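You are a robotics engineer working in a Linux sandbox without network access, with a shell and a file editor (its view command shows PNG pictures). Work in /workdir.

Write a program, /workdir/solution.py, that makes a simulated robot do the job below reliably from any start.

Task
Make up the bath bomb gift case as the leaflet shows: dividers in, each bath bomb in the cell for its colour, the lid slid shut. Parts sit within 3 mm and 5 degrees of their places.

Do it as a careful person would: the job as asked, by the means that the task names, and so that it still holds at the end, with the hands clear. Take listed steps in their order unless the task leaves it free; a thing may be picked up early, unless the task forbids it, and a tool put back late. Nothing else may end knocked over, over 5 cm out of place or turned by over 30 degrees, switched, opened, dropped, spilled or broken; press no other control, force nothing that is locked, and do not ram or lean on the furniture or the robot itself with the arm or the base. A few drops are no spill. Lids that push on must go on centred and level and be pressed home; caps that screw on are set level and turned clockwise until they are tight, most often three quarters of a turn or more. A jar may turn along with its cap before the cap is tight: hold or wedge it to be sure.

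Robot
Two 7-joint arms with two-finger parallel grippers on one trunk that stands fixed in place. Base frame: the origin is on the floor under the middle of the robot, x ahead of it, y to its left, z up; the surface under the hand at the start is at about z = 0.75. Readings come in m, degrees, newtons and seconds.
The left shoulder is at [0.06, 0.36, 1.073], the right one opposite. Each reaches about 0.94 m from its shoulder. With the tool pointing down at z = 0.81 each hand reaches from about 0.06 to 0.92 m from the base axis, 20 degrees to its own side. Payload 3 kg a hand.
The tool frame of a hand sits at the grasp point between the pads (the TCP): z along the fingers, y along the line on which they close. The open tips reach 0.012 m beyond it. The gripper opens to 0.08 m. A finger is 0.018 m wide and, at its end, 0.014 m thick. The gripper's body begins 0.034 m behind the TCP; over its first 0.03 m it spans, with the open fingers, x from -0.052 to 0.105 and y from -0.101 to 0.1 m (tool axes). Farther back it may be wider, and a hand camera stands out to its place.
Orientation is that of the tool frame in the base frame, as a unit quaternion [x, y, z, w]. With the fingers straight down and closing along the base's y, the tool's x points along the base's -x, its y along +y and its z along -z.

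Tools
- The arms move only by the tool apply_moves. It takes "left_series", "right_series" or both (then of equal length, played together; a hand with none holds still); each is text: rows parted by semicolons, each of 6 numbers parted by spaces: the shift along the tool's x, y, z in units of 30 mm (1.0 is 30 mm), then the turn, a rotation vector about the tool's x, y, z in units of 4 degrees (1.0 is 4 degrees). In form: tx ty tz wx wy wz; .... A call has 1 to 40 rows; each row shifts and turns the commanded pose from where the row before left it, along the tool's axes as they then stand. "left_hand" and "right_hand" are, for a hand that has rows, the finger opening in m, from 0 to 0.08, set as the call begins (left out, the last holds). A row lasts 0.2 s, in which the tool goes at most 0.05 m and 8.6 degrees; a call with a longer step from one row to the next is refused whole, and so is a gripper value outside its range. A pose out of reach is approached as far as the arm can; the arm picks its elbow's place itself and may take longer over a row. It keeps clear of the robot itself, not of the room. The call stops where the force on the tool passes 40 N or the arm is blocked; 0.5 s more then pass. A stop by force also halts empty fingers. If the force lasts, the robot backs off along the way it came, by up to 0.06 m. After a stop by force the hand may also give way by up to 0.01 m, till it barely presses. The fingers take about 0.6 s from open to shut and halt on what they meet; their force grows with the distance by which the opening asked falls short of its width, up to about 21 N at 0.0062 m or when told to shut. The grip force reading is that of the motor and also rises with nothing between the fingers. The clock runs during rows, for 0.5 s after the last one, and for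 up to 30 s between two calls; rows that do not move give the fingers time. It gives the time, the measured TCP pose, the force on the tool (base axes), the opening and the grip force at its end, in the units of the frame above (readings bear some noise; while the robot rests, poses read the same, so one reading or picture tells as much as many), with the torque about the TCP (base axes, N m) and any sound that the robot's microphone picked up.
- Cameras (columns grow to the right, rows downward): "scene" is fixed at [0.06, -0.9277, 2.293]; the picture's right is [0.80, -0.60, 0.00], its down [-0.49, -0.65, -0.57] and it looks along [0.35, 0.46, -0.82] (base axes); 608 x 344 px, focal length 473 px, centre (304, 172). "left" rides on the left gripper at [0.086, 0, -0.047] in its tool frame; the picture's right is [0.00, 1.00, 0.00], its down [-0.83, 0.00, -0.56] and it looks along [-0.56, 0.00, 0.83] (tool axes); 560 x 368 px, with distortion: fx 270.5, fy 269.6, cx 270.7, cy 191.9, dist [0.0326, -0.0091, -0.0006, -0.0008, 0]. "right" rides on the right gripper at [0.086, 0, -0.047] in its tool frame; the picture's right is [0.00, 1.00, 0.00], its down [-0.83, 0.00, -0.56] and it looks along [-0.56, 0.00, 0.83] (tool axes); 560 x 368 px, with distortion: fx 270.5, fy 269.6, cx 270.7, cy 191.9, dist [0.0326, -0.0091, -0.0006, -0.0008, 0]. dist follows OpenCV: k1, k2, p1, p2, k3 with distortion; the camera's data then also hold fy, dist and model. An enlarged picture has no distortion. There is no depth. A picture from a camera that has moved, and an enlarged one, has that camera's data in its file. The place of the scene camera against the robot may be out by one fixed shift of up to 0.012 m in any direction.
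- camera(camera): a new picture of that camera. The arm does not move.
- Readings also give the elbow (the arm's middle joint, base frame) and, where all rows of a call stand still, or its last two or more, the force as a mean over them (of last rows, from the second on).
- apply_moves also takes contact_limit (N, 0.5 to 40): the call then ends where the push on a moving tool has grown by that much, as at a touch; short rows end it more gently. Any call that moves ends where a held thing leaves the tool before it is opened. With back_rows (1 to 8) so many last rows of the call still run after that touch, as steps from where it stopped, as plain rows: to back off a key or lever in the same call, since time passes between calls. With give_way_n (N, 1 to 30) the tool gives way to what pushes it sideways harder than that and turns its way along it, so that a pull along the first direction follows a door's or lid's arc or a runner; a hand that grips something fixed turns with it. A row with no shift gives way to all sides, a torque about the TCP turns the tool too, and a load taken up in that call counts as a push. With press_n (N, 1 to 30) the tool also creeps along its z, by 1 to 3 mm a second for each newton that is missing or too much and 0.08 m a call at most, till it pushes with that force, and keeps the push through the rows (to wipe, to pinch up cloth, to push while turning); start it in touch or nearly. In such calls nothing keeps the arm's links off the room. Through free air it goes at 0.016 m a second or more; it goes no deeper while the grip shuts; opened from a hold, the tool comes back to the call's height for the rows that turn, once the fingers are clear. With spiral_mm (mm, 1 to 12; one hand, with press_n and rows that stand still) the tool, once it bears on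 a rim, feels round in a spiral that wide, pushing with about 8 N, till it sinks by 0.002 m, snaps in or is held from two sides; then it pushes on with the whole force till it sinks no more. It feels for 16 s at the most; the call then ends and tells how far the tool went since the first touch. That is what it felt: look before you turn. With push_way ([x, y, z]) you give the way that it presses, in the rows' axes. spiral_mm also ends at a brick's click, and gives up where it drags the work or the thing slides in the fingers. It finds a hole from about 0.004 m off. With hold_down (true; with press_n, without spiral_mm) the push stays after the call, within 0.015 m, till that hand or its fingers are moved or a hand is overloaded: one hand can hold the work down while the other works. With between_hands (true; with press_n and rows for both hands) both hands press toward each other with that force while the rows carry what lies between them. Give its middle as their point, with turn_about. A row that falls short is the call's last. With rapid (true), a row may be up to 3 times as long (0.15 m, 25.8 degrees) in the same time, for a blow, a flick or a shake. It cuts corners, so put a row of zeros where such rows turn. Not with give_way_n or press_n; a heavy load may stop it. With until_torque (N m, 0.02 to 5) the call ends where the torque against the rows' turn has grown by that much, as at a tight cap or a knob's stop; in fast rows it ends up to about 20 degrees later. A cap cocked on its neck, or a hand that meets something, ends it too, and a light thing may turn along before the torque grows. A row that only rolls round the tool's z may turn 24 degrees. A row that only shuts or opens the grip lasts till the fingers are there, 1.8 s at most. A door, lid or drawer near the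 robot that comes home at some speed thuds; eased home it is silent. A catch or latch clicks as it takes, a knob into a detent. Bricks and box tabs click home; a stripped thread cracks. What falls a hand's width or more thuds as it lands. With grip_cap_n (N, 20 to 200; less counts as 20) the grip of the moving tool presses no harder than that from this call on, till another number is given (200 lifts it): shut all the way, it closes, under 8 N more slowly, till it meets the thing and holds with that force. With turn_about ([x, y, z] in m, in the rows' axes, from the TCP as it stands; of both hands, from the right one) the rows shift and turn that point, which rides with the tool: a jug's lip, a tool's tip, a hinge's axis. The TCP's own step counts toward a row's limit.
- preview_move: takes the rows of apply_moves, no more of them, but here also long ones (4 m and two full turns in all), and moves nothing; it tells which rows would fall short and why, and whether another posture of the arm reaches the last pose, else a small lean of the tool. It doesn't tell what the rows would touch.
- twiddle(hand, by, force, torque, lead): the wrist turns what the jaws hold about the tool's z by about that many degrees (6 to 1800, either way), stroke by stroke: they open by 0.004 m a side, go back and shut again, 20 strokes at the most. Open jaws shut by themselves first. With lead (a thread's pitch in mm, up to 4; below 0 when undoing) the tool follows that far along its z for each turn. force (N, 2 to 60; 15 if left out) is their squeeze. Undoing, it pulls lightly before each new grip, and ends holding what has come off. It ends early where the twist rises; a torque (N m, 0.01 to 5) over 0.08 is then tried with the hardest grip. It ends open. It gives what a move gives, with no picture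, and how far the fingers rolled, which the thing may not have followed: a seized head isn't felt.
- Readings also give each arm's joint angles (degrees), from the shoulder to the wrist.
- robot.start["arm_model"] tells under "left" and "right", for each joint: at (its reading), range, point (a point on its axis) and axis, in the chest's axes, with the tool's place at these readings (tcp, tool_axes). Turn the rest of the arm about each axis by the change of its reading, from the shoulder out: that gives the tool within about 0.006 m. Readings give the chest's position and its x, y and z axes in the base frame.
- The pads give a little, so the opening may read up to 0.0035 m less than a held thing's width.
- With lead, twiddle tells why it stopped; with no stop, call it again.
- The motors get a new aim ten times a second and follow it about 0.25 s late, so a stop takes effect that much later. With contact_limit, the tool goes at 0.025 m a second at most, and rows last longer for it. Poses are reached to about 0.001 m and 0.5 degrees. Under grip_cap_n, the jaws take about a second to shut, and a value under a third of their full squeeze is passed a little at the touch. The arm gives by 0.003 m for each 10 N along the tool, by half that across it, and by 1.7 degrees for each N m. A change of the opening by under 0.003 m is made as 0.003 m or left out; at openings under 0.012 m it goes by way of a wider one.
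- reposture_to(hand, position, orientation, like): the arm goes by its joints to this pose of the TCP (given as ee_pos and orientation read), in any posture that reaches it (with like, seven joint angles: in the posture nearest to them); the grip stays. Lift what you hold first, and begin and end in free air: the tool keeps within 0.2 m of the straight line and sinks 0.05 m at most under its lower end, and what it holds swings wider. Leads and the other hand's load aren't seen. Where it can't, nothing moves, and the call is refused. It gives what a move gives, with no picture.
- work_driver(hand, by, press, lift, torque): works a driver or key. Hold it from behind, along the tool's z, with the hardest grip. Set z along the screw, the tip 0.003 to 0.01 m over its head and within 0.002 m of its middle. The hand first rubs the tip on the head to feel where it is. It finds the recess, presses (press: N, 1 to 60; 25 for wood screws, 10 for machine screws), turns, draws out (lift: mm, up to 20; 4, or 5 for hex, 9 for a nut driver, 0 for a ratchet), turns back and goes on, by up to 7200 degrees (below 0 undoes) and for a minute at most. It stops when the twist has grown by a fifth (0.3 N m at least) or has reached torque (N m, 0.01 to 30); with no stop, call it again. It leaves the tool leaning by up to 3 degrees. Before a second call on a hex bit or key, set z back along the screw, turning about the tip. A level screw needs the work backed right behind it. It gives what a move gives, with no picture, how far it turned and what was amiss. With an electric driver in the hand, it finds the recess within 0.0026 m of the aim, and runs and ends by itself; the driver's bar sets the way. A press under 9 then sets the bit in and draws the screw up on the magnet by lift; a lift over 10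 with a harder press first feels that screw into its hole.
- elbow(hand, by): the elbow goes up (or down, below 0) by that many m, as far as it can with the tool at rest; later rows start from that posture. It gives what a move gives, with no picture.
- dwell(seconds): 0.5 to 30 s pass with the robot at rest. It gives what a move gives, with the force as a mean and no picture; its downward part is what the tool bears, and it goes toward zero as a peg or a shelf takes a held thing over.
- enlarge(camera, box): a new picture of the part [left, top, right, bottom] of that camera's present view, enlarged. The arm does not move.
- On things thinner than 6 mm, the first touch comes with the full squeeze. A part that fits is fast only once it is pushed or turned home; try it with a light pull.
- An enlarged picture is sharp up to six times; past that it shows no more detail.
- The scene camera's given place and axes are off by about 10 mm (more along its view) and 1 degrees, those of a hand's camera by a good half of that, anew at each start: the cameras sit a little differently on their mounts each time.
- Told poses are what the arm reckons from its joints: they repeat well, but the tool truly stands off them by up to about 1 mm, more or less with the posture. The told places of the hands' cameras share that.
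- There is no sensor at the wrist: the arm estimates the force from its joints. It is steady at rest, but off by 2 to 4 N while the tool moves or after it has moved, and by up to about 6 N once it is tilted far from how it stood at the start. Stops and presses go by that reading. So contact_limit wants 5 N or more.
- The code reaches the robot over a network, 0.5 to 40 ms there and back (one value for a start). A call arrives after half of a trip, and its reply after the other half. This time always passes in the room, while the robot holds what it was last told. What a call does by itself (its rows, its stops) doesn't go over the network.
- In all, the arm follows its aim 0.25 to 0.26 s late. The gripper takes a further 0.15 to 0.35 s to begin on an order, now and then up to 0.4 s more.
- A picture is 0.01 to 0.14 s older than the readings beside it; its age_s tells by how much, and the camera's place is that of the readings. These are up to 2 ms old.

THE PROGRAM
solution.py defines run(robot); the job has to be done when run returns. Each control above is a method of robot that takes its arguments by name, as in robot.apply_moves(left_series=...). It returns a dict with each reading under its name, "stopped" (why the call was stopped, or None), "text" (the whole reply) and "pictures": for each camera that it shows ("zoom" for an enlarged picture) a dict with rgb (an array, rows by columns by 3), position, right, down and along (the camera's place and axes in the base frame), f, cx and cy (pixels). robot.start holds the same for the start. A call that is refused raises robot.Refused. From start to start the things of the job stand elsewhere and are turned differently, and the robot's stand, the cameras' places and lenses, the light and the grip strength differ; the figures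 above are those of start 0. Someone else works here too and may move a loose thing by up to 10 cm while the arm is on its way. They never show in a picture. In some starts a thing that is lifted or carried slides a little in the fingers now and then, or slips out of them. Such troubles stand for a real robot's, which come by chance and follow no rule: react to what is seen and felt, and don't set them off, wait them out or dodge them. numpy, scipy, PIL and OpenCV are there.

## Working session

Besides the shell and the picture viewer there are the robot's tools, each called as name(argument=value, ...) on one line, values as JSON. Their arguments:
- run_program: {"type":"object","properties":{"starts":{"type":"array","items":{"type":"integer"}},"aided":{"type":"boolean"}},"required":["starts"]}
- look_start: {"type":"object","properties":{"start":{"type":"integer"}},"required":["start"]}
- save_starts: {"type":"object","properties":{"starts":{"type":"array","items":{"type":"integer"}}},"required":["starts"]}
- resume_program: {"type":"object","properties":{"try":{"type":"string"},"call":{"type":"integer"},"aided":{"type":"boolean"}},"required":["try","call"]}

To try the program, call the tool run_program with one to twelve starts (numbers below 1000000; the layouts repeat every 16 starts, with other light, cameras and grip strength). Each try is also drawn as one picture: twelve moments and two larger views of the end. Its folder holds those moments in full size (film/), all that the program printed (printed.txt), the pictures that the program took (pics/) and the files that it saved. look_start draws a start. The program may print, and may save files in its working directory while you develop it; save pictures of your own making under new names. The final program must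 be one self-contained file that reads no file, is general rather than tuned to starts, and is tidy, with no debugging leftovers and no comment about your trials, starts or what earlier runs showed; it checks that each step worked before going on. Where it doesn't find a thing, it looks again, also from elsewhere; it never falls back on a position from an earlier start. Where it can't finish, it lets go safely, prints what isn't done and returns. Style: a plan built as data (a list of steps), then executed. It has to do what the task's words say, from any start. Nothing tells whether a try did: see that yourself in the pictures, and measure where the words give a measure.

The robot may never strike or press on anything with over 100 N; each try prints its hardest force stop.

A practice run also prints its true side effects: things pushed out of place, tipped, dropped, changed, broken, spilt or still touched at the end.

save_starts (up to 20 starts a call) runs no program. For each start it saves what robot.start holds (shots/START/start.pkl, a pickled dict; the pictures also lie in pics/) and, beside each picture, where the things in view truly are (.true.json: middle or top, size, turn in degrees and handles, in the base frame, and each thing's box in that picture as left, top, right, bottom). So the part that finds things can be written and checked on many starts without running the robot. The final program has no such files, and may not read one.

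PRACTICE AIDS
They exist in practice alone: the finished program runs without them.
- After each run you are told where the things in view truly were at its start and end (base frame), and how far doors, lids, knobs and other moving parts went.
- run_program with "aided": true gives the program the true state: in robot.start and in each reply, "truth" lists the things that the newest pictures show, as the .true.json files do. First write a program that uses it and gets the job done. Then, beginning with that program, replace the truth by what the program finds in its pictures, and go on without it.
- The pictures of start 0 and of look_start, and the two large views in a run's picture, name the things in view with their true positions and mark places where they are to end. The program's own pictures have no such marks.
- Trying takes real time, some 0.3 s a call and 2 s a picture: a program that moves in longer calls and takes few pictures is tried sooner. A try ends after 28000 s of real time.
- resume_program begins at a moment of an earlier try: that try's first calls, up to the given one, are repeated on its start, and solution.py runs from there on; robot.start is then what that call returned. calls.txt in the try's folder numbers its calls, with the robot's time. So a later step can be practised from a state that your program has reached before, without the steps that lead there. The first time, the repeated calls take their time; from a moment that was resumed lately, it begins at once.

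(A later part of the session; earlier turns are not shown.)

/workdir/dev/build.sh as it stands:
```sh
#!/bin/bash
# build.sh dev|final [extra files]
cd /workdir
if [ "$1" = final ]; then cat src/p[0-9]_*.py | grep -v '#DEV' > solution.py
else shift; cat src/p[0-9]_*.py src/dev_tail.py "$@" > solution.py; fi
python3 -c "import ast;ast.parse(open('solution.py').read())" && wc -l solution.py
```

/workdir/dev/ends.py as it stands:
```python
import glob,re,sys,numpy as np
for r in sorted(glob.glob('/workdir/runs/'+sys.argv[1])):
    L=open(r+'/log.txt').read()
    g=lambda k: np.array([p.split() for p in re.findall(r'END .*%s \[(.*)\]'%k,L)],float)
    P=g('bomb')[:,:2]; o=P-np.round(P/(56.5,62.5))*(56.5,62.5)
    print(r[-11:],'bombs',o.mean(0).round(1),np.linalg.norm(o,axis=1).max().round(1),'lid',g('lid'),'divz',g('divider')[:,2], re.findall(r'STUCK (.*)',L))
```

run_program(starts=[321,322,323,324,325,327,328,329,332,320], aided=true)

```text
start 321: the program ran to its end; ended at 510 s after 372 calls; force stops 0; side effects: none; picture: runs/047_start321/film.png
truly, at the start (base frame, m): wooden gift case middle [0.662, 0.092, 0.781], turned -92.0 degrees; long divider middle [0.716, 0.358, 0.77], turned -93.0 degrees; short divider middle [0.771, 0.355, 0.77], turned -93.0 degrees; long divider middle [0.688, 0.359, 0.77], turned -93.0 degrees; short divider middle [0.743, 0.357, 0.77], turned -93.0 degrees; pink bath bomb middle [0.513, -0.076, 0.78], turned -92.0 degrees; pink bath bomb middle [0.511, -0.142, 0.78], turned -92.0 degrees; yellow bath bomb middle [0.508, -0.208, 0.78], turned -92.0 degrees; blue bath bomb middle [0.579, -0.078, 0.78], turned -92.0 degrees; yellow bath bomb middle [0.576, -0.144, 0.78], turned -92.0 degrees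; pink bath bomb middle [0.567, -0.289, 0.772], turned -28.0 degrees; blue bath bomb middle [0.645, -0.081, 0.78], turned -92.0 degrees; blue bath bomb middle [0.642, -0.147, 0.78], turned -92.0 degrees; yellow bath bomb middle [0.64, -0.213, 0.78], turned -92.0 degrees; sliding lid middle [0.572, 0.367, 0.782], turned -93.0 degrees; white kit tray middle [0.576, -0.144, 0.759], turned -92.0 degrees
truly, at the end (base frame, m): wooden gift case middle [0.611, 0.092, 0.781], turned -90.0 degrees; long divider middle [0.583, 0.092, 0.771], turned -90.0 degrees; short divider middle [0.611, 0.123, 0.771], turned 0.0 degrees; long divider middle [0.639, 0.092, 0.771], turned -90.0 degrees; short divider middle [0.611, 0.06, 0.771], turned 0.0 degrees; pink bath bomb middle [0.668, 0.092, 0.777], turned -123.0 degrees; pink bath bomb middle [0.554, 0.154, 0.777], turned -117.0 degrees; yellow bath bomb middle [0.669, 0.03, 0.777], turned -92.0 degrees; blue bath bomb middle [0.611, 0.092, 0.777], turned -112.0 degrees; yellow bath bomb middle [0.611, 0.154, 0.777], turned -92.0 degrees; pink bath bomb middle [0.611, 0.029, 0.777], turned -29.0 degrees; blue bath bomb middle [0.668, 0.155, 0.777], turned -92.0 degrees; blue bath bomb middle [0.554, 0.029, 0.777], turned -92.0 degrees; yellow bath bomb middle [0.554, 0.092, 0.777], turned -93.0 degrees; sliding lid middle [0.611, 0.093, 0.813], turned -90.0 degrees; grey kit tray middle [0.598, 0.361, 0.761], turned -92.0 degrees

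start 322: the program ran to its end; ended at 518 s after 373 calls; force stops 0; side effects: none; picture: runs/047_start322/film.png
truly, at the start (base frame, m): wooden gift case middle [0.76, 0.016, 0.781], turned -88.0 degrees; long divider middle [0.769, 0.265, 0.77], turned -90.0 degrees; short divider middle [0.825, 0.265, 0.77], turned -90.0 degrees; long divider middle [0.741, 0.265, 0.77], turned -90.0 degrees; short divider middle [0.797, 0.265, 0.77], turned -90.0 degrees; pink bath bomb middle [0.603, -0.178, 0.78], turned -89.0 degrees; pink bath bomb middle [0.605, -0.244, 0.78], turned -89.0 degrees; yellow bath bomb middle [0.606, -0.31, 0.78], turned -89.0 degrees; blue bath bomb middle [0.669, -0.177, 0.78], turned -89.0 degrees; yellow bath bomb middle [0.616, -0.412, 0.772], turned 32.0 degrees; pink bath bomb middle [0.734, -0.409, 0.772], turned -75.0 degrees; blue bath bomb middle [0.735, -0.175, 0.78], turned -89.0 degrees; blue bath bomb middle [0.737, -0.241, 0.78], turned -89.0 degrees; yellow bath bomb middle [0.738, -0.307, 0.78], turned -89.0 degrees; sliding lid middle [0.625, 0.268, 0.782], turned -90.0 degrees; white kit tray middle [0.671, -0.243, 0.759], turned -89.0 degrees
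truly, at the end (base frame, m): wooden gift case middle [0.672, 0.015, 0.781], turned -89.0 degrees; long divider middle [0.644, 0.015, 0.771], turned -89.0 degrees; short divider middle [0.671, 0.046, 0.771], turned 1.0 degrees; long divider middle [0.7, 0.016, 0.771], turned -89.0 degrees; short divider middle [0.672, -0.016, 0.771], turned 1.0 degrees; pink bath bomb middle [0.728, 0.016, 0.777], turned -123.0 degrees; pink bath bomb middle [0.614, 0.077, 0.777], turned -57.0 degrees; yellow bath bomb middle [0.616, 0.014, 0.777], turned -87.0 degrees; blue bath bomb middle [0.672, 0.016, 0.777], turned -87.0 degrees; yellow bath bomb middle [0.729, -0.046, 0.777], turned 32.0 degrees; pink bath bomb middle [0.673, -0.047, 0.777], turned -75.0 degrees; blue bath bomb middle [0.727, 0.079, 0.777], turned -48.0 degrees; blue bath bomb middle [0.617, -0.048, 0.777], turned -58.0 degrees; yellow bath bomb middle [0.671, 0.077, 0.777], turned -88.0 degrees; sliding lid middle [0.671, 0.016, 0.813], turned -89.0 degrees; grey kit tray middle [0.651, 0.265, 0.761], turned -90.0 degrees

start 323: the program ran to its end; ended at 519 s after 398 calls; force stops 0; side effects: none; picture: runs/047_start323/film.png
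truly, at the start (base frame, m): wooden gift case middle [0.7, 0.05, 0.781], turned -90.0 degrees; long divider middle [0.763, 0.339, 0.77], turned -81.0 degrees; short divider middle [0.818, 0.348, 0.77], turned -81.0 degrees; long divider middle [0.735, 0.334, 0.77], turned -81.0 degrees; short divider middle [0.791, 0.343, 0.77], turned -81.0 degrees; pink bath bomb middle [0.562, -0.115, 0.78], turned -95.0 degrees; pink bath bomb middle [0.556, -0.181, 0.78], turned -95.0 degrees; yellow bath bomb middle [0.549, -0.247, 0.78], turned -95.0 degrees; blue bath bomb middle [0.627, -0.121, 0.78], turned -95.0 degrees; yellow bath bomb middle [0.621, -0.187, 0.78], turned -95.0 degrees; pink bath bomb middle [0.618, -0.338, 0.772], turned -9.0 degrees; blue bath bomb middle [0.693, -0.127, 0.78], turned -95.0 degrees; blue bath bomb middle [0.687, -0.193, 0.78], turned -95.0 degrees; yellow bath bomb middle [0.681, -0.259, 0.78], turned -95.0 degrees; sliding lid middle [0.621, 0.318, 0.782], turned -81.0 degrees; white kit tray middle [0.621, -0.187, 0.759], turned -95.0 degrees
truly, at the end (base frame, m): wooden gift case middle [0.645, 0.05, 0.781], turned -90.0 degrees; long divider middle [0.617, 0.05, 0.771], turned -90.0 degrees; short divider middle [0.645, 0.081, 0.771], turned 0.0 degrees; long divider middle [0.674, 0.05, 0.771], turned -90.0 degrees; short divider middle [0.645, 0.019, 0.771], turned 0.0 degrees; pink bath bomb middle [0.701, 0.05, 0.777], turned -136.0 degrees; pink bath bomb middle [0.589, 0.113, 0.777], turned -121.0 degrees; yellow bath bomb middle [0.702, -0.012, 0.777], turned -96.0 degrees; blue bath bomb middle [0.646, 0.05, 0.777], turned -96.0 degrees; yellow bath bomb middle [0.645, 0.112, 0.777], turned -95.0 degrees; pink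 bath bomb middle [0.645, -0.012, 0.777], turned -10.0 degrees; blue bath bomb middle [0.702, 0.112, 0.777], turned -121.0 degrees; blue bath bomb middle [0.589, -0.012, 0.777], turned -121.0 degrees; yellow bath bomb middle [0.589, 0.051, 0.777], turned -96.0 degrees; sliding lid middle [0.645, 0.051, 0.813], turned -90.0 degrees; grey kit tray middle [0.647, 0.323, 0.761], turned -81.0 degrees

start 324: the program ran to its end; ended at 529 s after 378 calls; force stops 0; side effects: none; picture: runs/047_start324/film.png
truly, at the start (base frame, m): wooden gift case middle [0.727, 0.113, 0.781], turned -105.0 degrees; long divider middle [0.776, 0.397, 0.77], turned -91.0 degrees; short divider middle [0.832, 0.396, 0.77], turned -91.0 degrees; long divider middle [0.748, 0.398, 0.77], turned -91.0 degrees; short divider middle [0.804, 0.396, 0.77], turned -91.0 degrees; pink bath bomb middle [0.591, -0.081, 0.78], turned -87.0 degrees; pink bath bomb middle [0.595, -0.147, 0.78], turned -87.0 degrees; yellow bath bomb middle [0.599, -0.212, 0.78], turned -87.0 degrees; blue bath bomb middle [0.657, -0.077, 0.78], turned -87.0 degrees; yellow bath bomb middle [0.629, -0.312, 0.772], turned 105.0 degrees; pink bath bomb middle [0.665, -0.208, 0.78], turned -87.0 degrees; blue bath bomb middle [0.723, -0.073, 0.78], turned -87.0 degrees; blue bath bomb middle [0.727, -0.139, 0.78], turned -87.0 degrees; yellow bath bomb middle [0.748, -0.31, 0.772], turned -159.0 degrees; sliding lid middle [0.632, 0.403, 0.782], turned -91.0 degrees; white kit tray middle [0.661, -0.143, 0.759], turned -87.0 degrees
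truly, at the end (base frame, m): wooden gift case middle [0.596, 0.112, 0.781], turned -90.0 degrees; long divider middle [0.568, 0.112, 0.771], turned -90.0 degrees; short divider middle [0.596, 0.144, 0.771], turned 0.0 degrees; long divider middle [0.625, 0.112, 0.771], turned -90.0 degrees; short divider middle [0.596, 0.082, 0.771], turned 0.0 degrees; pink bath bomb middle [0.653, 0.112, 0.777], turned -142.0 degrees; pink bath bomb middle [0.541, 0.175, 0.777], turned -56.0 degrees; yellow bath bomb middle [0.596, 0.174, 0.777], turned -87.0 degrees; blue bath bomb middle [0.596, 0.112, 0.777], turned -86.0 degrees; yellow bath bomb middle [0.54, 0.112, 0.777], turned 106.0 degrees; pink bath bomb middle [0.597, 0.049, 0.777], turned -87.0 degrees; blue bath bomb middle [0.653, 0.175, 0.777], turned -66.0 degrees; blue bath bomb middle [0.539, 0.05, 0.777], turned -87.0 degrees; yellow bath bomb middle [0.653, 0.05, 0.777], turned -159.0 degrees; sliding lid middle [0.596, 0.114, 0.813], turned -90.0 degrees; grey kit tray middle [0.657, 0.399, 0.761], turned -91.0 degrees

start 325: the program ran to its end; ended at 544 s after 407 calls; force stops 0; side effects: none; picture: runs/047_start325/film.png
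truly, at the start (base frame, m): wooden gift case middle [0.724, 0.061, 0.781], turned -90.0 degrees; long divider middle [0.773, 0.333, 0.77], turned -88.0 degrees; short divider middle [0.829, 0.334, 0.77], turned -88.0 degrees; long divider middle [0.745, 0.332, 0.77], turned -88.0 degrees; short divider middle [0.801, 0.333, 0.77], turned -88.0 degrees; pink bath bomb middle [0.593, -0.12, 0.78], turned -94.0 degrees; pink bath bomb middle [0.589, -0.186, 0.78], turned -94.0 degrees; yellow bath bomb middle [0.585, -0.252, 0.78], turned -94.0 degrees; blue bath bomb middle [0.659, -0.124, 0.78], turned -94.0 degrees; yellow bath bomb middle [0.655, -0.19, 0.78], turned -94.0 degrees; pink bath bomb middle [0.715, -0.358, 0.772], turned -122.0 degrees; blue bath bomb middle [0.725, -0.128, 0.78], turned -94.0 degrees; blue bath bomb middle [0.72, -0.194, 0.78], turned -94.0 degrees; yellow bath bomb middle [0.716, -0.26, 0.78], turned -94.0 degrees; sliding lid middle [0.629, 0.331, 0.782], turned -88.0 degrees; white kit tray middle [0.655, -0.19, 0.759], turned -94.0 degrees
truly, at the end (base frame, m): wooden gift case middle [0.638, 0.061, 0.781], turned -90.0 degrees; long divider middle [0.61, 0.061, 0.771], turned -89.0 degrees; short divider middle [0.638, 0.093, 0.771], turned 1.0 degrees; long divider middle [0.667, 0.062, 0.771], turned -90.0 degrees; short divider middle [0.639, 0.031, 0.771], turned 0.0 degrees; pink bath bomb middle [0.696, 0.063, 0.777], turned -113.0 degrees; pink bath bomb middle [0.582, 0.124, 0.777], turned -118.0 degrees; yellow bath bomb middle [0.583, 0.061, 0.777], turned -93.0 degrees; blue bath bomb middle [0.64, 0.062, 0.777], turned -153.0 degrees; yellow bath bomb middle [0.638, 0.124, 0.777], turned -93.0 degrees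; pink bath bomb middle [0.64, -0.001, 0.777], turned -122.0 degrees; blue bath bomb middle [0.694, 0.124, 0.777], turned -63.0 degrees; blue bath bomb middle [0.583, -0.002, 0.777], turned -118.0 degrees; yellow bath bomb middle [0.696, 0.0, 0.777], turned -93.0 degrees; sliding lid middle [0.638, 0.063, 0.813], turned -90.0 degrees; grey kit tray middle [0.655, 0.33, 0.761], turned -88.0 degrees

start 327: the program ran to its end; ended at 534 s after 391 calls; force stops 0; side effects: none; picture: runs/047_start327/film.png
truly, at the start (base frame, m): wooden gift case middle [0.724, 0.069, 0.781], turned -75.0 degrees; long divider middle [0.767, 0.352, 0.77], turned -87.0 degrees; short divider middle [0.823, 0.355, 0.77], turned -87.0 degrees; long divider middle [0.739, 0.351, 0.77], turned -87.0 degrees; short divider middle [0.795, 0.354, 0.77], turned -87.0 degrees; pink bath bomb middle [0.579, -0.134, 0.78], turned -90.0 degrees; pink bath bomb middle [0.579, -0.2, 0.78], turned -90.0 degrees; yellow bath bomb middle [0.579, -0.266, 0.78], turned -90.0 degrees; blue bath bomb middle [0.645, -0.134, 0.78], turned -90.0 degrees; yellow bath bomb middle [0.645, -0.2, 0.78], turned -90.0 degrees; pink bath bomb middle [0.645, -0.266, 0.78], turned -90.0 degrees; blue bath bomb middle [0.711, -0.134, 0.78], turned -90.0 degrees; blue bath bomb middle [0.689, -0.369, 0.772], turned 100.0 degrees; yellow bath bomb middle [0.711, -0.266, 0.78], turned -90.0 degrees; sliding lid middle [0.623, 0.347, 0.782], turned -87.0 degrees; grey kit tray middle [0.683, 0.348, 0.761], turned -87.0 degrees
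truly, at the end (base frame, m): wooden gift case middle [0.631, 0.07, 0.781], turned -90.0 degrees; long divider middle [0.603, 0.07, 0.771], turned -90.0 degrees; short divider middle [0.631, 0.101, 0.771], turned 0.0 degrees; long divider middle [0.66, 0.07, 0.771], turned -90.0 degrees; short divider middle [0.631, 0.039, 0.771], turned 0.0 degrees; pink bath bomb middle [0.688, 0.07, 0.777], turned -60.0 degrees; pink bath bomb middle [0.575, 0.133, 0.777], turned -60.0 degrees; yellow bath bomb middle [0.575, 0.07, 0.777], turned -91.0 degrees; blue bath bomb middle [0.631, 0.07, 0.777], turned -65.0 degrees; yellow bath bomb middle [0.632, 0.132, 0.777], turned -91.0 degrees; pink bath bomb middle [0.631, 0.008, 0.777], turned -60.0 degrees; blue bath bomb middle [0.69, 0.132, 0.777], turned -90.0 degrees; blue bath bomb middle [0.575, 0.008, 0.777], turned 100.0 degrees; yellow bath bomb middle [0.687, 0.008, 0.777], turned -91.0 degrees; sliding lid middle [0.63, 0.072, 0.813], turned -90.0 degrees; grey kit tray middle [0.649, 0.348, 0.761], turned -87.0 degrees

start 328: the program ran to its end; ended at 509 s after 372 calls; force stops 0; side effects: none; picture: runs/047_start328/film.png
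truly, at the start (base frame, m): wooden gift case middle [0.781, 0.014, 0.781], turned -90.0 degrees; long divider middle [0.817, 0.261, 0.77], turned -89.0 degrees; short divider middle [0.873, 0.262, 0.77], turned -89.0 degrees; long divider middle [0.789, 0.26, 0.77], turned -89.0 degrees; short divider middle [0.845, 0.261, 0.77], turned -89.0 degrees; pink bath bomb middle [0.619, -0.164, 0.78], turned -91.0 degrees; pink bath bomb middle [0.618, -0.23, 0.78], turned -91.0 degrees; yellow bath bomb middle [0.618, -0.296, 0.78], turned -91.0 degrees; blue bath bomb middle [0.685, -0.164, 0.78], turned -91.0 degrees; yellow bath bomb middle [0.68, -0.418, 0.772], turned -125.0 degrees; pink bath bomb middle [0.797, -0.415, 0.772], turned 44.0 degrees; blue bath bomb middle [0.751, -0.165, 0.78], turned -91.0 degrees; blue bath bomb middle [0.75, -0.231, 0.78], turned -91.0 degrees; yellow bath bomb middle [0.75, -0.297, 0.78], turned -91.0 degrees; sliding lid middle [0.673, 0.261, 0.782], turned -89.0 degrees; white kit tray middle [0.684, -0.23, 0.759], turned -91.0 degrees
truly, at the end (base frame, m): wooden gift case middle [0.669, 0.016, 0.781], turned -90.0 degrees; long divider middle [0.64, 0.016, 0.771], turned -90.0 degrees; short divider middle [0.669, 0.047, 0.771], turned 0.0 degrees; long divider middle [0.697, 0.016, 0.771], turned -90.0 degrees; short divider middle [0.669, -0.015, 0.771], turned 0.0 degrees; pink bath bomb middle [0.726, 0.016, 0.777], turned -115.0 degrees; pink bath bomb middle [0.613, 0.078, 0.777], turned -60.0 degrees; yellow bath bomb middle [0.668, 0.079, 0.777], turned -90.0 degrees; blue bath bomb middle [0.668, 0.016, 0.777], turned -91.0 degrees; yellow bath bomb middle [0.725, -0.047, 0.777], turned -125.0 degrees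; pink bath bomb middle [0.669, -0.046, 0.777], turned 44.0 degrees; blue bath bomb middle [0.725, 0.079, 0.777], turned -156.0 degrees; blue bath bomb middle [0.612, -0.047, 0.777], turned -96.0 degrees; yellow bath bomb middle [0.611, 0.016, 0.777], turned -90.0 degrees; sliding lid middle [0.668, 0.017, 0.813], turned -90.0 degrees; grey kit tray middle [0.7, 0.259, 0.761], turned -89.0 degrees

start 329: the program ran to its end; ended at 550 s after 397 calls; force stops 0; side effects: none; picture: runs/047_start329/film.png
truly, at the start (base frame, m): wooden gift case middle [0.761, 0.091, 0.781], turned -84.0 degrees; long divider middle [0.815, 0.35, 0.77], turned -92.0 degrees; short divider middle [0.871, 0.348, 0.77], turned -92.0 degrees; long divider middle [0.787, 0.351, 0.77], turned -92.0 degrees; short divider middle [0.843, 0.349, 0.77], turned -92.0 degrees; pink bath bomb middle [0.625, -0.129, 0.78], turned -85.0 degrees; pink bath bomb middle [0.631, -0.195, 0.78], turned -85.0 degrees; yellow bath bomb middle [0.637, -0.261, 0.78], turned -85.0 degrees; blue bath bomb middle [0.691, -0.124, 0.78], turned -85.0 degrees; yellow bath bomb middle [0.697, -0.189, 0.78], turned -85.0 degrees; pink bath bomb middle [0.703, -0.255, 0.78], turned -85.0 degrees; blue bath bomb middle [0.757, -0.118, 0.78], turned -85.0 degrees; blue bath bomb middle [0.763, -0.183, 0.78], turned -85.0 degrees; yellow bath bomb middle [0.708, -0.367, 0.772], turned 83.0 degrees; sliding lid middle [0.671, 0.358, 0.782], turned -92.0 degrees; white kit tray middle [0.697, -0.189, 0.759], turned -85.0 degrees
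truly, at the end (base frame, m): wooden gift case middle [0.612, 0.091, 0.781], turned -90.0 degrees; long divider middle [0.584, 0.091, 0.771], turned -90.0 degrees; short divider middle [0.612, 0.122, 0.771], turned 0.0 degrees; long divider middle [0.641, 0.091, 0.771], turned -90.0 degrees; short divider middle [0.612, 0.06, 0.771], turned 0.0 degrees; pink bath bomb middle [0.668, 0.091, 0.777], turned -60.0 degrees; pink bath bomb middle [0.555, 0.153, 0.777], turned -60.0 degrees; yellow bath bomb middle [0.556, 0.091, 0.777], turned -84.0 degrees; blue bath bomb middle [0.612, 0.091, 0.777], turned -95.0 degrees; yellow bath bomb middle [0.612, 0.153, 0.777], turned -86.0 degrees; pink bath bomb middle [0.612, 0.028, 0.777], turned -56.0 degrees; blue bath bomb middle [0.67, 0.153, 0.777], turned -70.0 degrees; blue bath bomb middle [0.558, 0.028, 0.777], turned -85.0 degrees; yellow bath bomb middle [0.668, 0.028, 0.777], turned 82.0 degrees; sliding lid middle [0.612, 0.092, 0.813], turned -90.0 degrees; grey kit tray middle [0.697, 0.353, 0.761], turned -92.0 degrees

start 332: the program ran to its end; ended at 524 s after 383 calls; force stops 0; side effects: none; picture: runs/047_start332/film.png
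truly, at the start (base frame, m): wooden gift case middle [0.707, 0.049, 0.781], turned -93.0 degrees; long divider middle [0.769, 0.315, 0.77], turned -90.0 degrees; short divider middle [0.825, 0.315, 0.77], turned -90.0 degrees; long divider middle [0.741, 0.315, 0.77], turned -90.0 degrees; short divider middle [0.797, 0.315, 0.77], turned -90.0 degrees; pink bath bomb middle [0.587, -0.125, 0.78], turned -90.0 degrees; pink bath bomb middle [0.587, -0.191, 0.78], turned -90.0 degrees; yellow bath bomb middle [0.587, -0.257, 0.78], turned -90.0 degrees; blue bath bomb middle [0.653, -0.125, 0.78], turned -90.0 degrees; yellow bath bomb middle [0.718, -0.37, 0.772], turned 145.0 degrees; pink bath bomb middle [0.619, -0.344, 0.772], turned 100.0 degrees; blue bath bomb middle [0.719, -0.125, 0.78], turned -90.0 degrees; blue bath bomb middle [0.719, -0.191, 0.78], turned -90.0 degrees; yellow bath bomb middle [0.719, -0.257, 0.78], turned -90.0 degrees; sliding lid middle [0.625, 0.317, 0.782], turned -90.0 degrees; grey kit tray middle [0.685, 0.315, 0.761], turned -90.0 degrees
truly, at the end (base frame, m): wooden gift case middle [0.643, 0.035, 0.781], turned -93.0 degrees; long divider middle [0.614, 0.036, 0.771], turned -93.0 degrees; short divider middle [0.644, 0.066, 0.771], turned -3.0 degrees; long divider middle [0.671, 0.033, 0.771], turned -93.0 degrees; short divider middle [0.641, 0.003, 0.771], turned -3.0 degrees; pink bath bomb middle [0.699, 0.032, 0.777], turned -118.0 degrees; pink bath bomb middle [0.59, 0.102, 0.777], turned -62.0 degrees; yellow bath bomb middle [0.646, 0.097, 0.777], turned -93.0 degrees; blue bath bomb middle [0.642, 0.035, 0.777], turned -113.0 degrees; yellow bath bomb middle [0.695, -0.03, 0.777], turned 142.0 degrees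; pink bath bomb middle [0.639, -0.028, 0.777], turned 97.0 degrees; blue bath bomb middle [0.703, 0.095, 0.777], turned -63.0 degrees; blue bath bomb middle [0.582, -0.024, 0.777], turned -68.0 degrees; yellow bath bomb middle [0.586, 0.039, 0.777], turned -93.0 degrees; sliding lid middle [0.643, 0.036, 0.813], turned -93.0 degrees; grey kit tray middle [0.652, 0.315, 0.761], turned -90.0 degrees
bring the case within reach: the left hand met something on its way down

start 320: the program ran to its end; ended at 518 s after 397 calls; force stops 0; side effects: none; picture: runs/047_start320/film.png
truly, at the start (base frame, m): wooden gift case middle [0.753, -0.115, 0.781], turned -90.0 degrees; long divider middle [0.769, 0.165, 0.77], turned -90.0 degrees; short divider middle [0.825, 0.165, 0.77], turned -90.0 degrees; long divider middle [0.741, 0.165, 0.77], turned -90.0 degrees; short divider middle [0.797, 0.165, 0.77], turned -90.0 degrees; pink bath bomb middle [0.585, -0.283, 0.78], turned -90.0 degrees; pink bath bomb middle [0.584, -0.349, 0.78], turned -90.0 degrees; yellow bath bomb middle [0.584, -0.415, 0.78], turned -90.0 degrees; blue bath bomb middle [0.651, -0.283, 0.78], turned -90.0 degrees; yellow bath bomb middle [0.65, -0.349, 0.78], turned -90.0 degrees; pink bath bomb middle [0.65, -0.415, 0.78], turned -90.0 degrees; blue bath bomb middle [0.717, -0.283, 0.78], turned -90.0 degrees; blue bath bomb middle [0.716, -0.415, 0.78], turned 153.0 degrees; yellow bath bomb middle [0.689, -0.52, 0.772], turned 134.0 degrees; sliding lid middle [0.625, 0.168, 0.782], turned -90.0 degrees; grey kit tray middle [0.685, 0.165, 0.761], turned -90.0 degrees
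truly, at the end (base frame, m): wooden gift case middle [0.675, -0.116, 0.781], turned -90.0 degrees; long divider middle [0.647, -0.116, 0.771], turned -90.0 degrees; short divider middle [0.675, -0.085, 0.771], turned 0.0 degrees; long divider middle [0.703, -0.116, 0.771], turned -90.0 degrees; short divider middle [0.675, -0.146, 0.771], turned 0.0 degrees; pink bath bomb middle [0.732, -0.116, 0.777], turned -115.0 degrees; pink bath bomb middle [0.619, -0.054, 0.777], turned -60.0 degrees; yellow bath bomb middle [0.618, -0.116, 0.777], turned -90.0 degrees; blue bath bomb middle [0.675, -0.115, 0.777], turned -115.0 degrees; yellow bath bomb middle [0.676, -0.053, 0.777], turned -90.0 degrees; pink bath bomb middle [0.676, -0.178, 0.777], turned -60.0 degrees; blue bath bomb middle [0.732, -0.053, 0.777], turned -91.0 degrees; blue bath bomb middle [0.619, -0.179, 0.777], turned 154.0 degrees; yellow bath bomb middle [0.732, -0.178, 0.777], turned 134.0 degrees; sliding lid middle [0.674, -0.114, 0.813], turned -90.0 degrees; white kit tray middle [0.651, -0.346, 0.759], turned -90.0 degrees
```

```bash
cd /workdir && python3 dev/ends.py '047*'; for r in runs/047*; do echo -n "$r "; grep "END.*bomb" $r/log.txt | awk '{printf "%s ", $NF}'; grep -c offsets $r/log.txt; done; grep -h -e offsets -e '^release' runs/047_start329/log.txt | cut -c1-200; grep END runs/047_start329/log.txt
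```

```text
47_start320 bombs [0.4 0.2] 1.1 lid [[-1.  2. 63.]] divz [21. 21. 21. 21.] []
47_start321 bombs [ 0.1 -0.1] 1.6 lid [[ 0.  1. 63.]] divz [21. 21. 21. 21.] []
47_start322 bombs [-0.1  0.3] 1.0 lid [[-1.  1. 63.]] divz [21. 21. 21. 21.] []
47_start323 bombs [0.3 0.2] 1.1 lid [[ 0.  1. 63.]] divz [21. 21. 21. 21.] []
47_start324 bombs [0.4 0.1] 1.6 lid [[ 0.  2. 63.]] divz [21. 21. 21. 21.] []
47_start325 bombs [1.1 0.7] 2.5 lid [[ 0.  2. 63.]] divz [21. 21. 21. 21.] []
47_start327 bombs [0.6 0.1] 2.5 lid [[-1.  2. 63.]] divz [21. 21. 21. 21.] []
47_start328 bombs [-0.4  0. ] 1.5 lid [[-1.  1. 63.]] divz [21. 21. 21. 21.] []
47_start329 bombs [ 0.3 -0.3] 2.5 lid [[ 0.  1. 63.]] divz [21. 21. 21. 21.] []
47_start332 bombs [-0.6  0.3] 1.6 lid [[-0.1  1.  63. ]] divz [21. 21. 21. 21.] ['the left hand met something on its way down']
runs/047_start320 0 0 0 1 0 0 0 8 0 1
runs/047_start321 1 0 1 0 0 1 1 0 1 1
runs/047_start322 0 1 0 1 1 1 1 1 0 1
runs/047_start323 0 1 1 0 10 0 1 1 1 1
runs/047_start324 0 0 1 0 0 0 2 0 0 1
runs/047_start325 1 1 1 0 5 0 8 6 1 2
runs/047_start327 1 7 11 1 0 1 2 0 0 2
runs/047_start328 0 1 1 1 0 0 1 0 0 1
runs/047_start329 4 9 0 6 6 11 1 1 0 3
runs/047_start332 0 1 0 0 0 1 0 1 1 1
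release [-0.2 -0.8 46.8]
release [ 0.2  0.6 61.2]
release [ 0.2  0.  77.2]
release [ 0.1 -0.5 49.7]
release [ 0.3 -0.6 66.2]
release [ 0.3 -0.4 76.9]
release [ 0.5 -0.1 65.7]
release [ 0.2  0.1 49.3]
release [-0.4  0.3 67.9]
offsets [[-1.3, -1.4], [-2.9, 0.8], [4.0, -0.5], [1.7, -0.2], [1.4, -0.7], [1.6, -0.5], [1.8, -0.3], [0.3, 1.0], [-0.3, -0.3]]
offsets [[-0.3, -0.2], [-0.1, 0.2], [-0.1, -0.0], [1.8, -0.2], [1.5, -0.7], [1.6, -0.4], [0.1, 0.0], [0.3, 1.1], [-0.3, -0.4]]
offsets [[-0.3, -0.1], [-0.2, 0.3], [-0.0, -0.0], [0.0, 0.1], [1.4, -0.6], [1.8, -0.5], [0.1, 0.0], [0.3, 1.0], [-0.3, -0.3]]
END wooden gift case [ 0.  0. 31.] -90.0 0
END long divider [-28.   0.  21.] -90.0 0
END short divider [ 0. 31. 21.] 0.0 0
END long divider [29.  0. 21.] -90.0 0
END short divider [  0. -31.  21.] 0.0 0
END pink bath bomb [56.  0. 27.] -60.0 4
END pink bath bomb [-57.  62.  27.] -60.0 9
END yellow bath bomb [-56.   0.  27.] -84.0 0
END blue bath bomb [ 0.  0. 27.] -95.0 6
END yellow bath bomb [ 0. 62. 27.] -86.0 6
END pink bath bomb [  0. -63.  27.] -56.0 11
END blue bath bomb [58. 62. 27.] -70.0 1
END blue bath bomb [-54. -63.  27.] -85.0 1
END yellow bath bomb [ 56. -63.  27.] 82.0 0
END sliding lid [ 0.  1. 63.] -90.0 0
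END grey kit tray [ 85. 262.  11.] -92.0 0
```

```bash
cd /workdir && dev/build.sh final && awk 'length>120' solution.py | wc -l && grep -n -i -E 'DEV|truth|pickle|open\(|note\(|log\(|start [0-9]|trial|earlier run' solution.py; python3 -m pyflakes solution.py 2>&1 | head; grep -n '#' solution.py | grep -v -- '-----' ; cp solution.py dev/final_candidate_1.py
```

```text
1239 solution.py
0
227:        self.tone = np.log(self.rgb.astype(np.float32) + 15)
python3.13: No module named pyflakes
56:COLOURS = {"pink": (349, 17, 0.18), "blue": (201, 13, 0.18), "yellow": (55, 14, 0.42)}  # hue, spread, saturation
57:CELLS = {"pink": ((1, 0), (-1, 1), (0, -1)),  # as the leaflet shows them, in steps along X and Y from the middle
140:    shape.hold = down(0, half - 73, -14, -90)  # off the middle, so that the camera sees the near end
177:DIVIDERS = {  # the shape, where along X its holder is on the tray, and its seat in the case
599:ANY_HEIGHT = np.arange(-21, 22, 3.5)  # by which a camera that is not yet calibrated may see the table off
600:FOUND, FOUND_AFAR = 0.55, 0.6  # the least share of its edges by which a thing counts as seen
601:TRAY_PLAY = 41  # how far from its place the tray may be left
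602:LID_OUT = 195.5  # the lid's front edge then lies on the ledge, just short of the lips
603:DEEPEST = TABLE + RIM - 31  # any lower, the body of the gripper would meet the rim
663:    # ---- the case
751:    # ---- the tray with the dividers and the lid
805:    # ---- dividers
841:        if by_rim:  # the far finger only passes the rim of the tray when it lies close to the divider
847:        return inv(shape.hold) @ nudge(*offset * (0, 1, 1, 1, 0, 0))  # the pads centre it and set it straight
928:    # ---- bombs
1075:    # ---- the lid
1150:        home = carry(held, (0, HANDLE_Y, 0))[1] - 5  # along the grooves the pads tell best where the handle is
```

```bash
cd /workdir && python3 - <<'EOF'
import ast,collections,re
src=open('solution.py').read(); t=ast.parse(src)
defs=set()
for n in ast.walk(t):
    if isinstance(n,(ast.FunctionDef,ast.ClassDef)): defs.add(n.name)
    if isinstance(n,ast.Name) and isinstance(n.ctx,ast.Store): defs.add(n.id)
    if isinstance(n,ast.Attribute) and isinstance(n.ctx,ast.Store): defs.add(n.attr)
    if isinstance(n,ast.arg): defs.add(n.arg)
used=set()
for n in ast.walk(t):
    if isinstance(n,ast.Name) and isinstance(n.ctx,ast.Load): used.add(n.id)
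    if isinstance(n,ast.Attribute) and isinstance(n.ctx,ast.Load): used.add(n.attr)
print('unused:',sorted(defs-used))
for f in ast.walk(t):
    if isinstance(f,ast.FunctionDef):
        st={n.id for n in ast.walk(f) if isinstance(n,ast.Name) and isinstance(n.ctx,ast.Store)}|{a.arg for a in f.args.args}
        ld={n.id for n in ast.walk(f) if isinstance(n,ast.Name) and isinstance(n.ctx,ast.Load)}
        u=st-ld-{'_','self'}
        if u: print(f.name,u)
EOF
```

```text
unused: ['_', '__init__', 'run']
```

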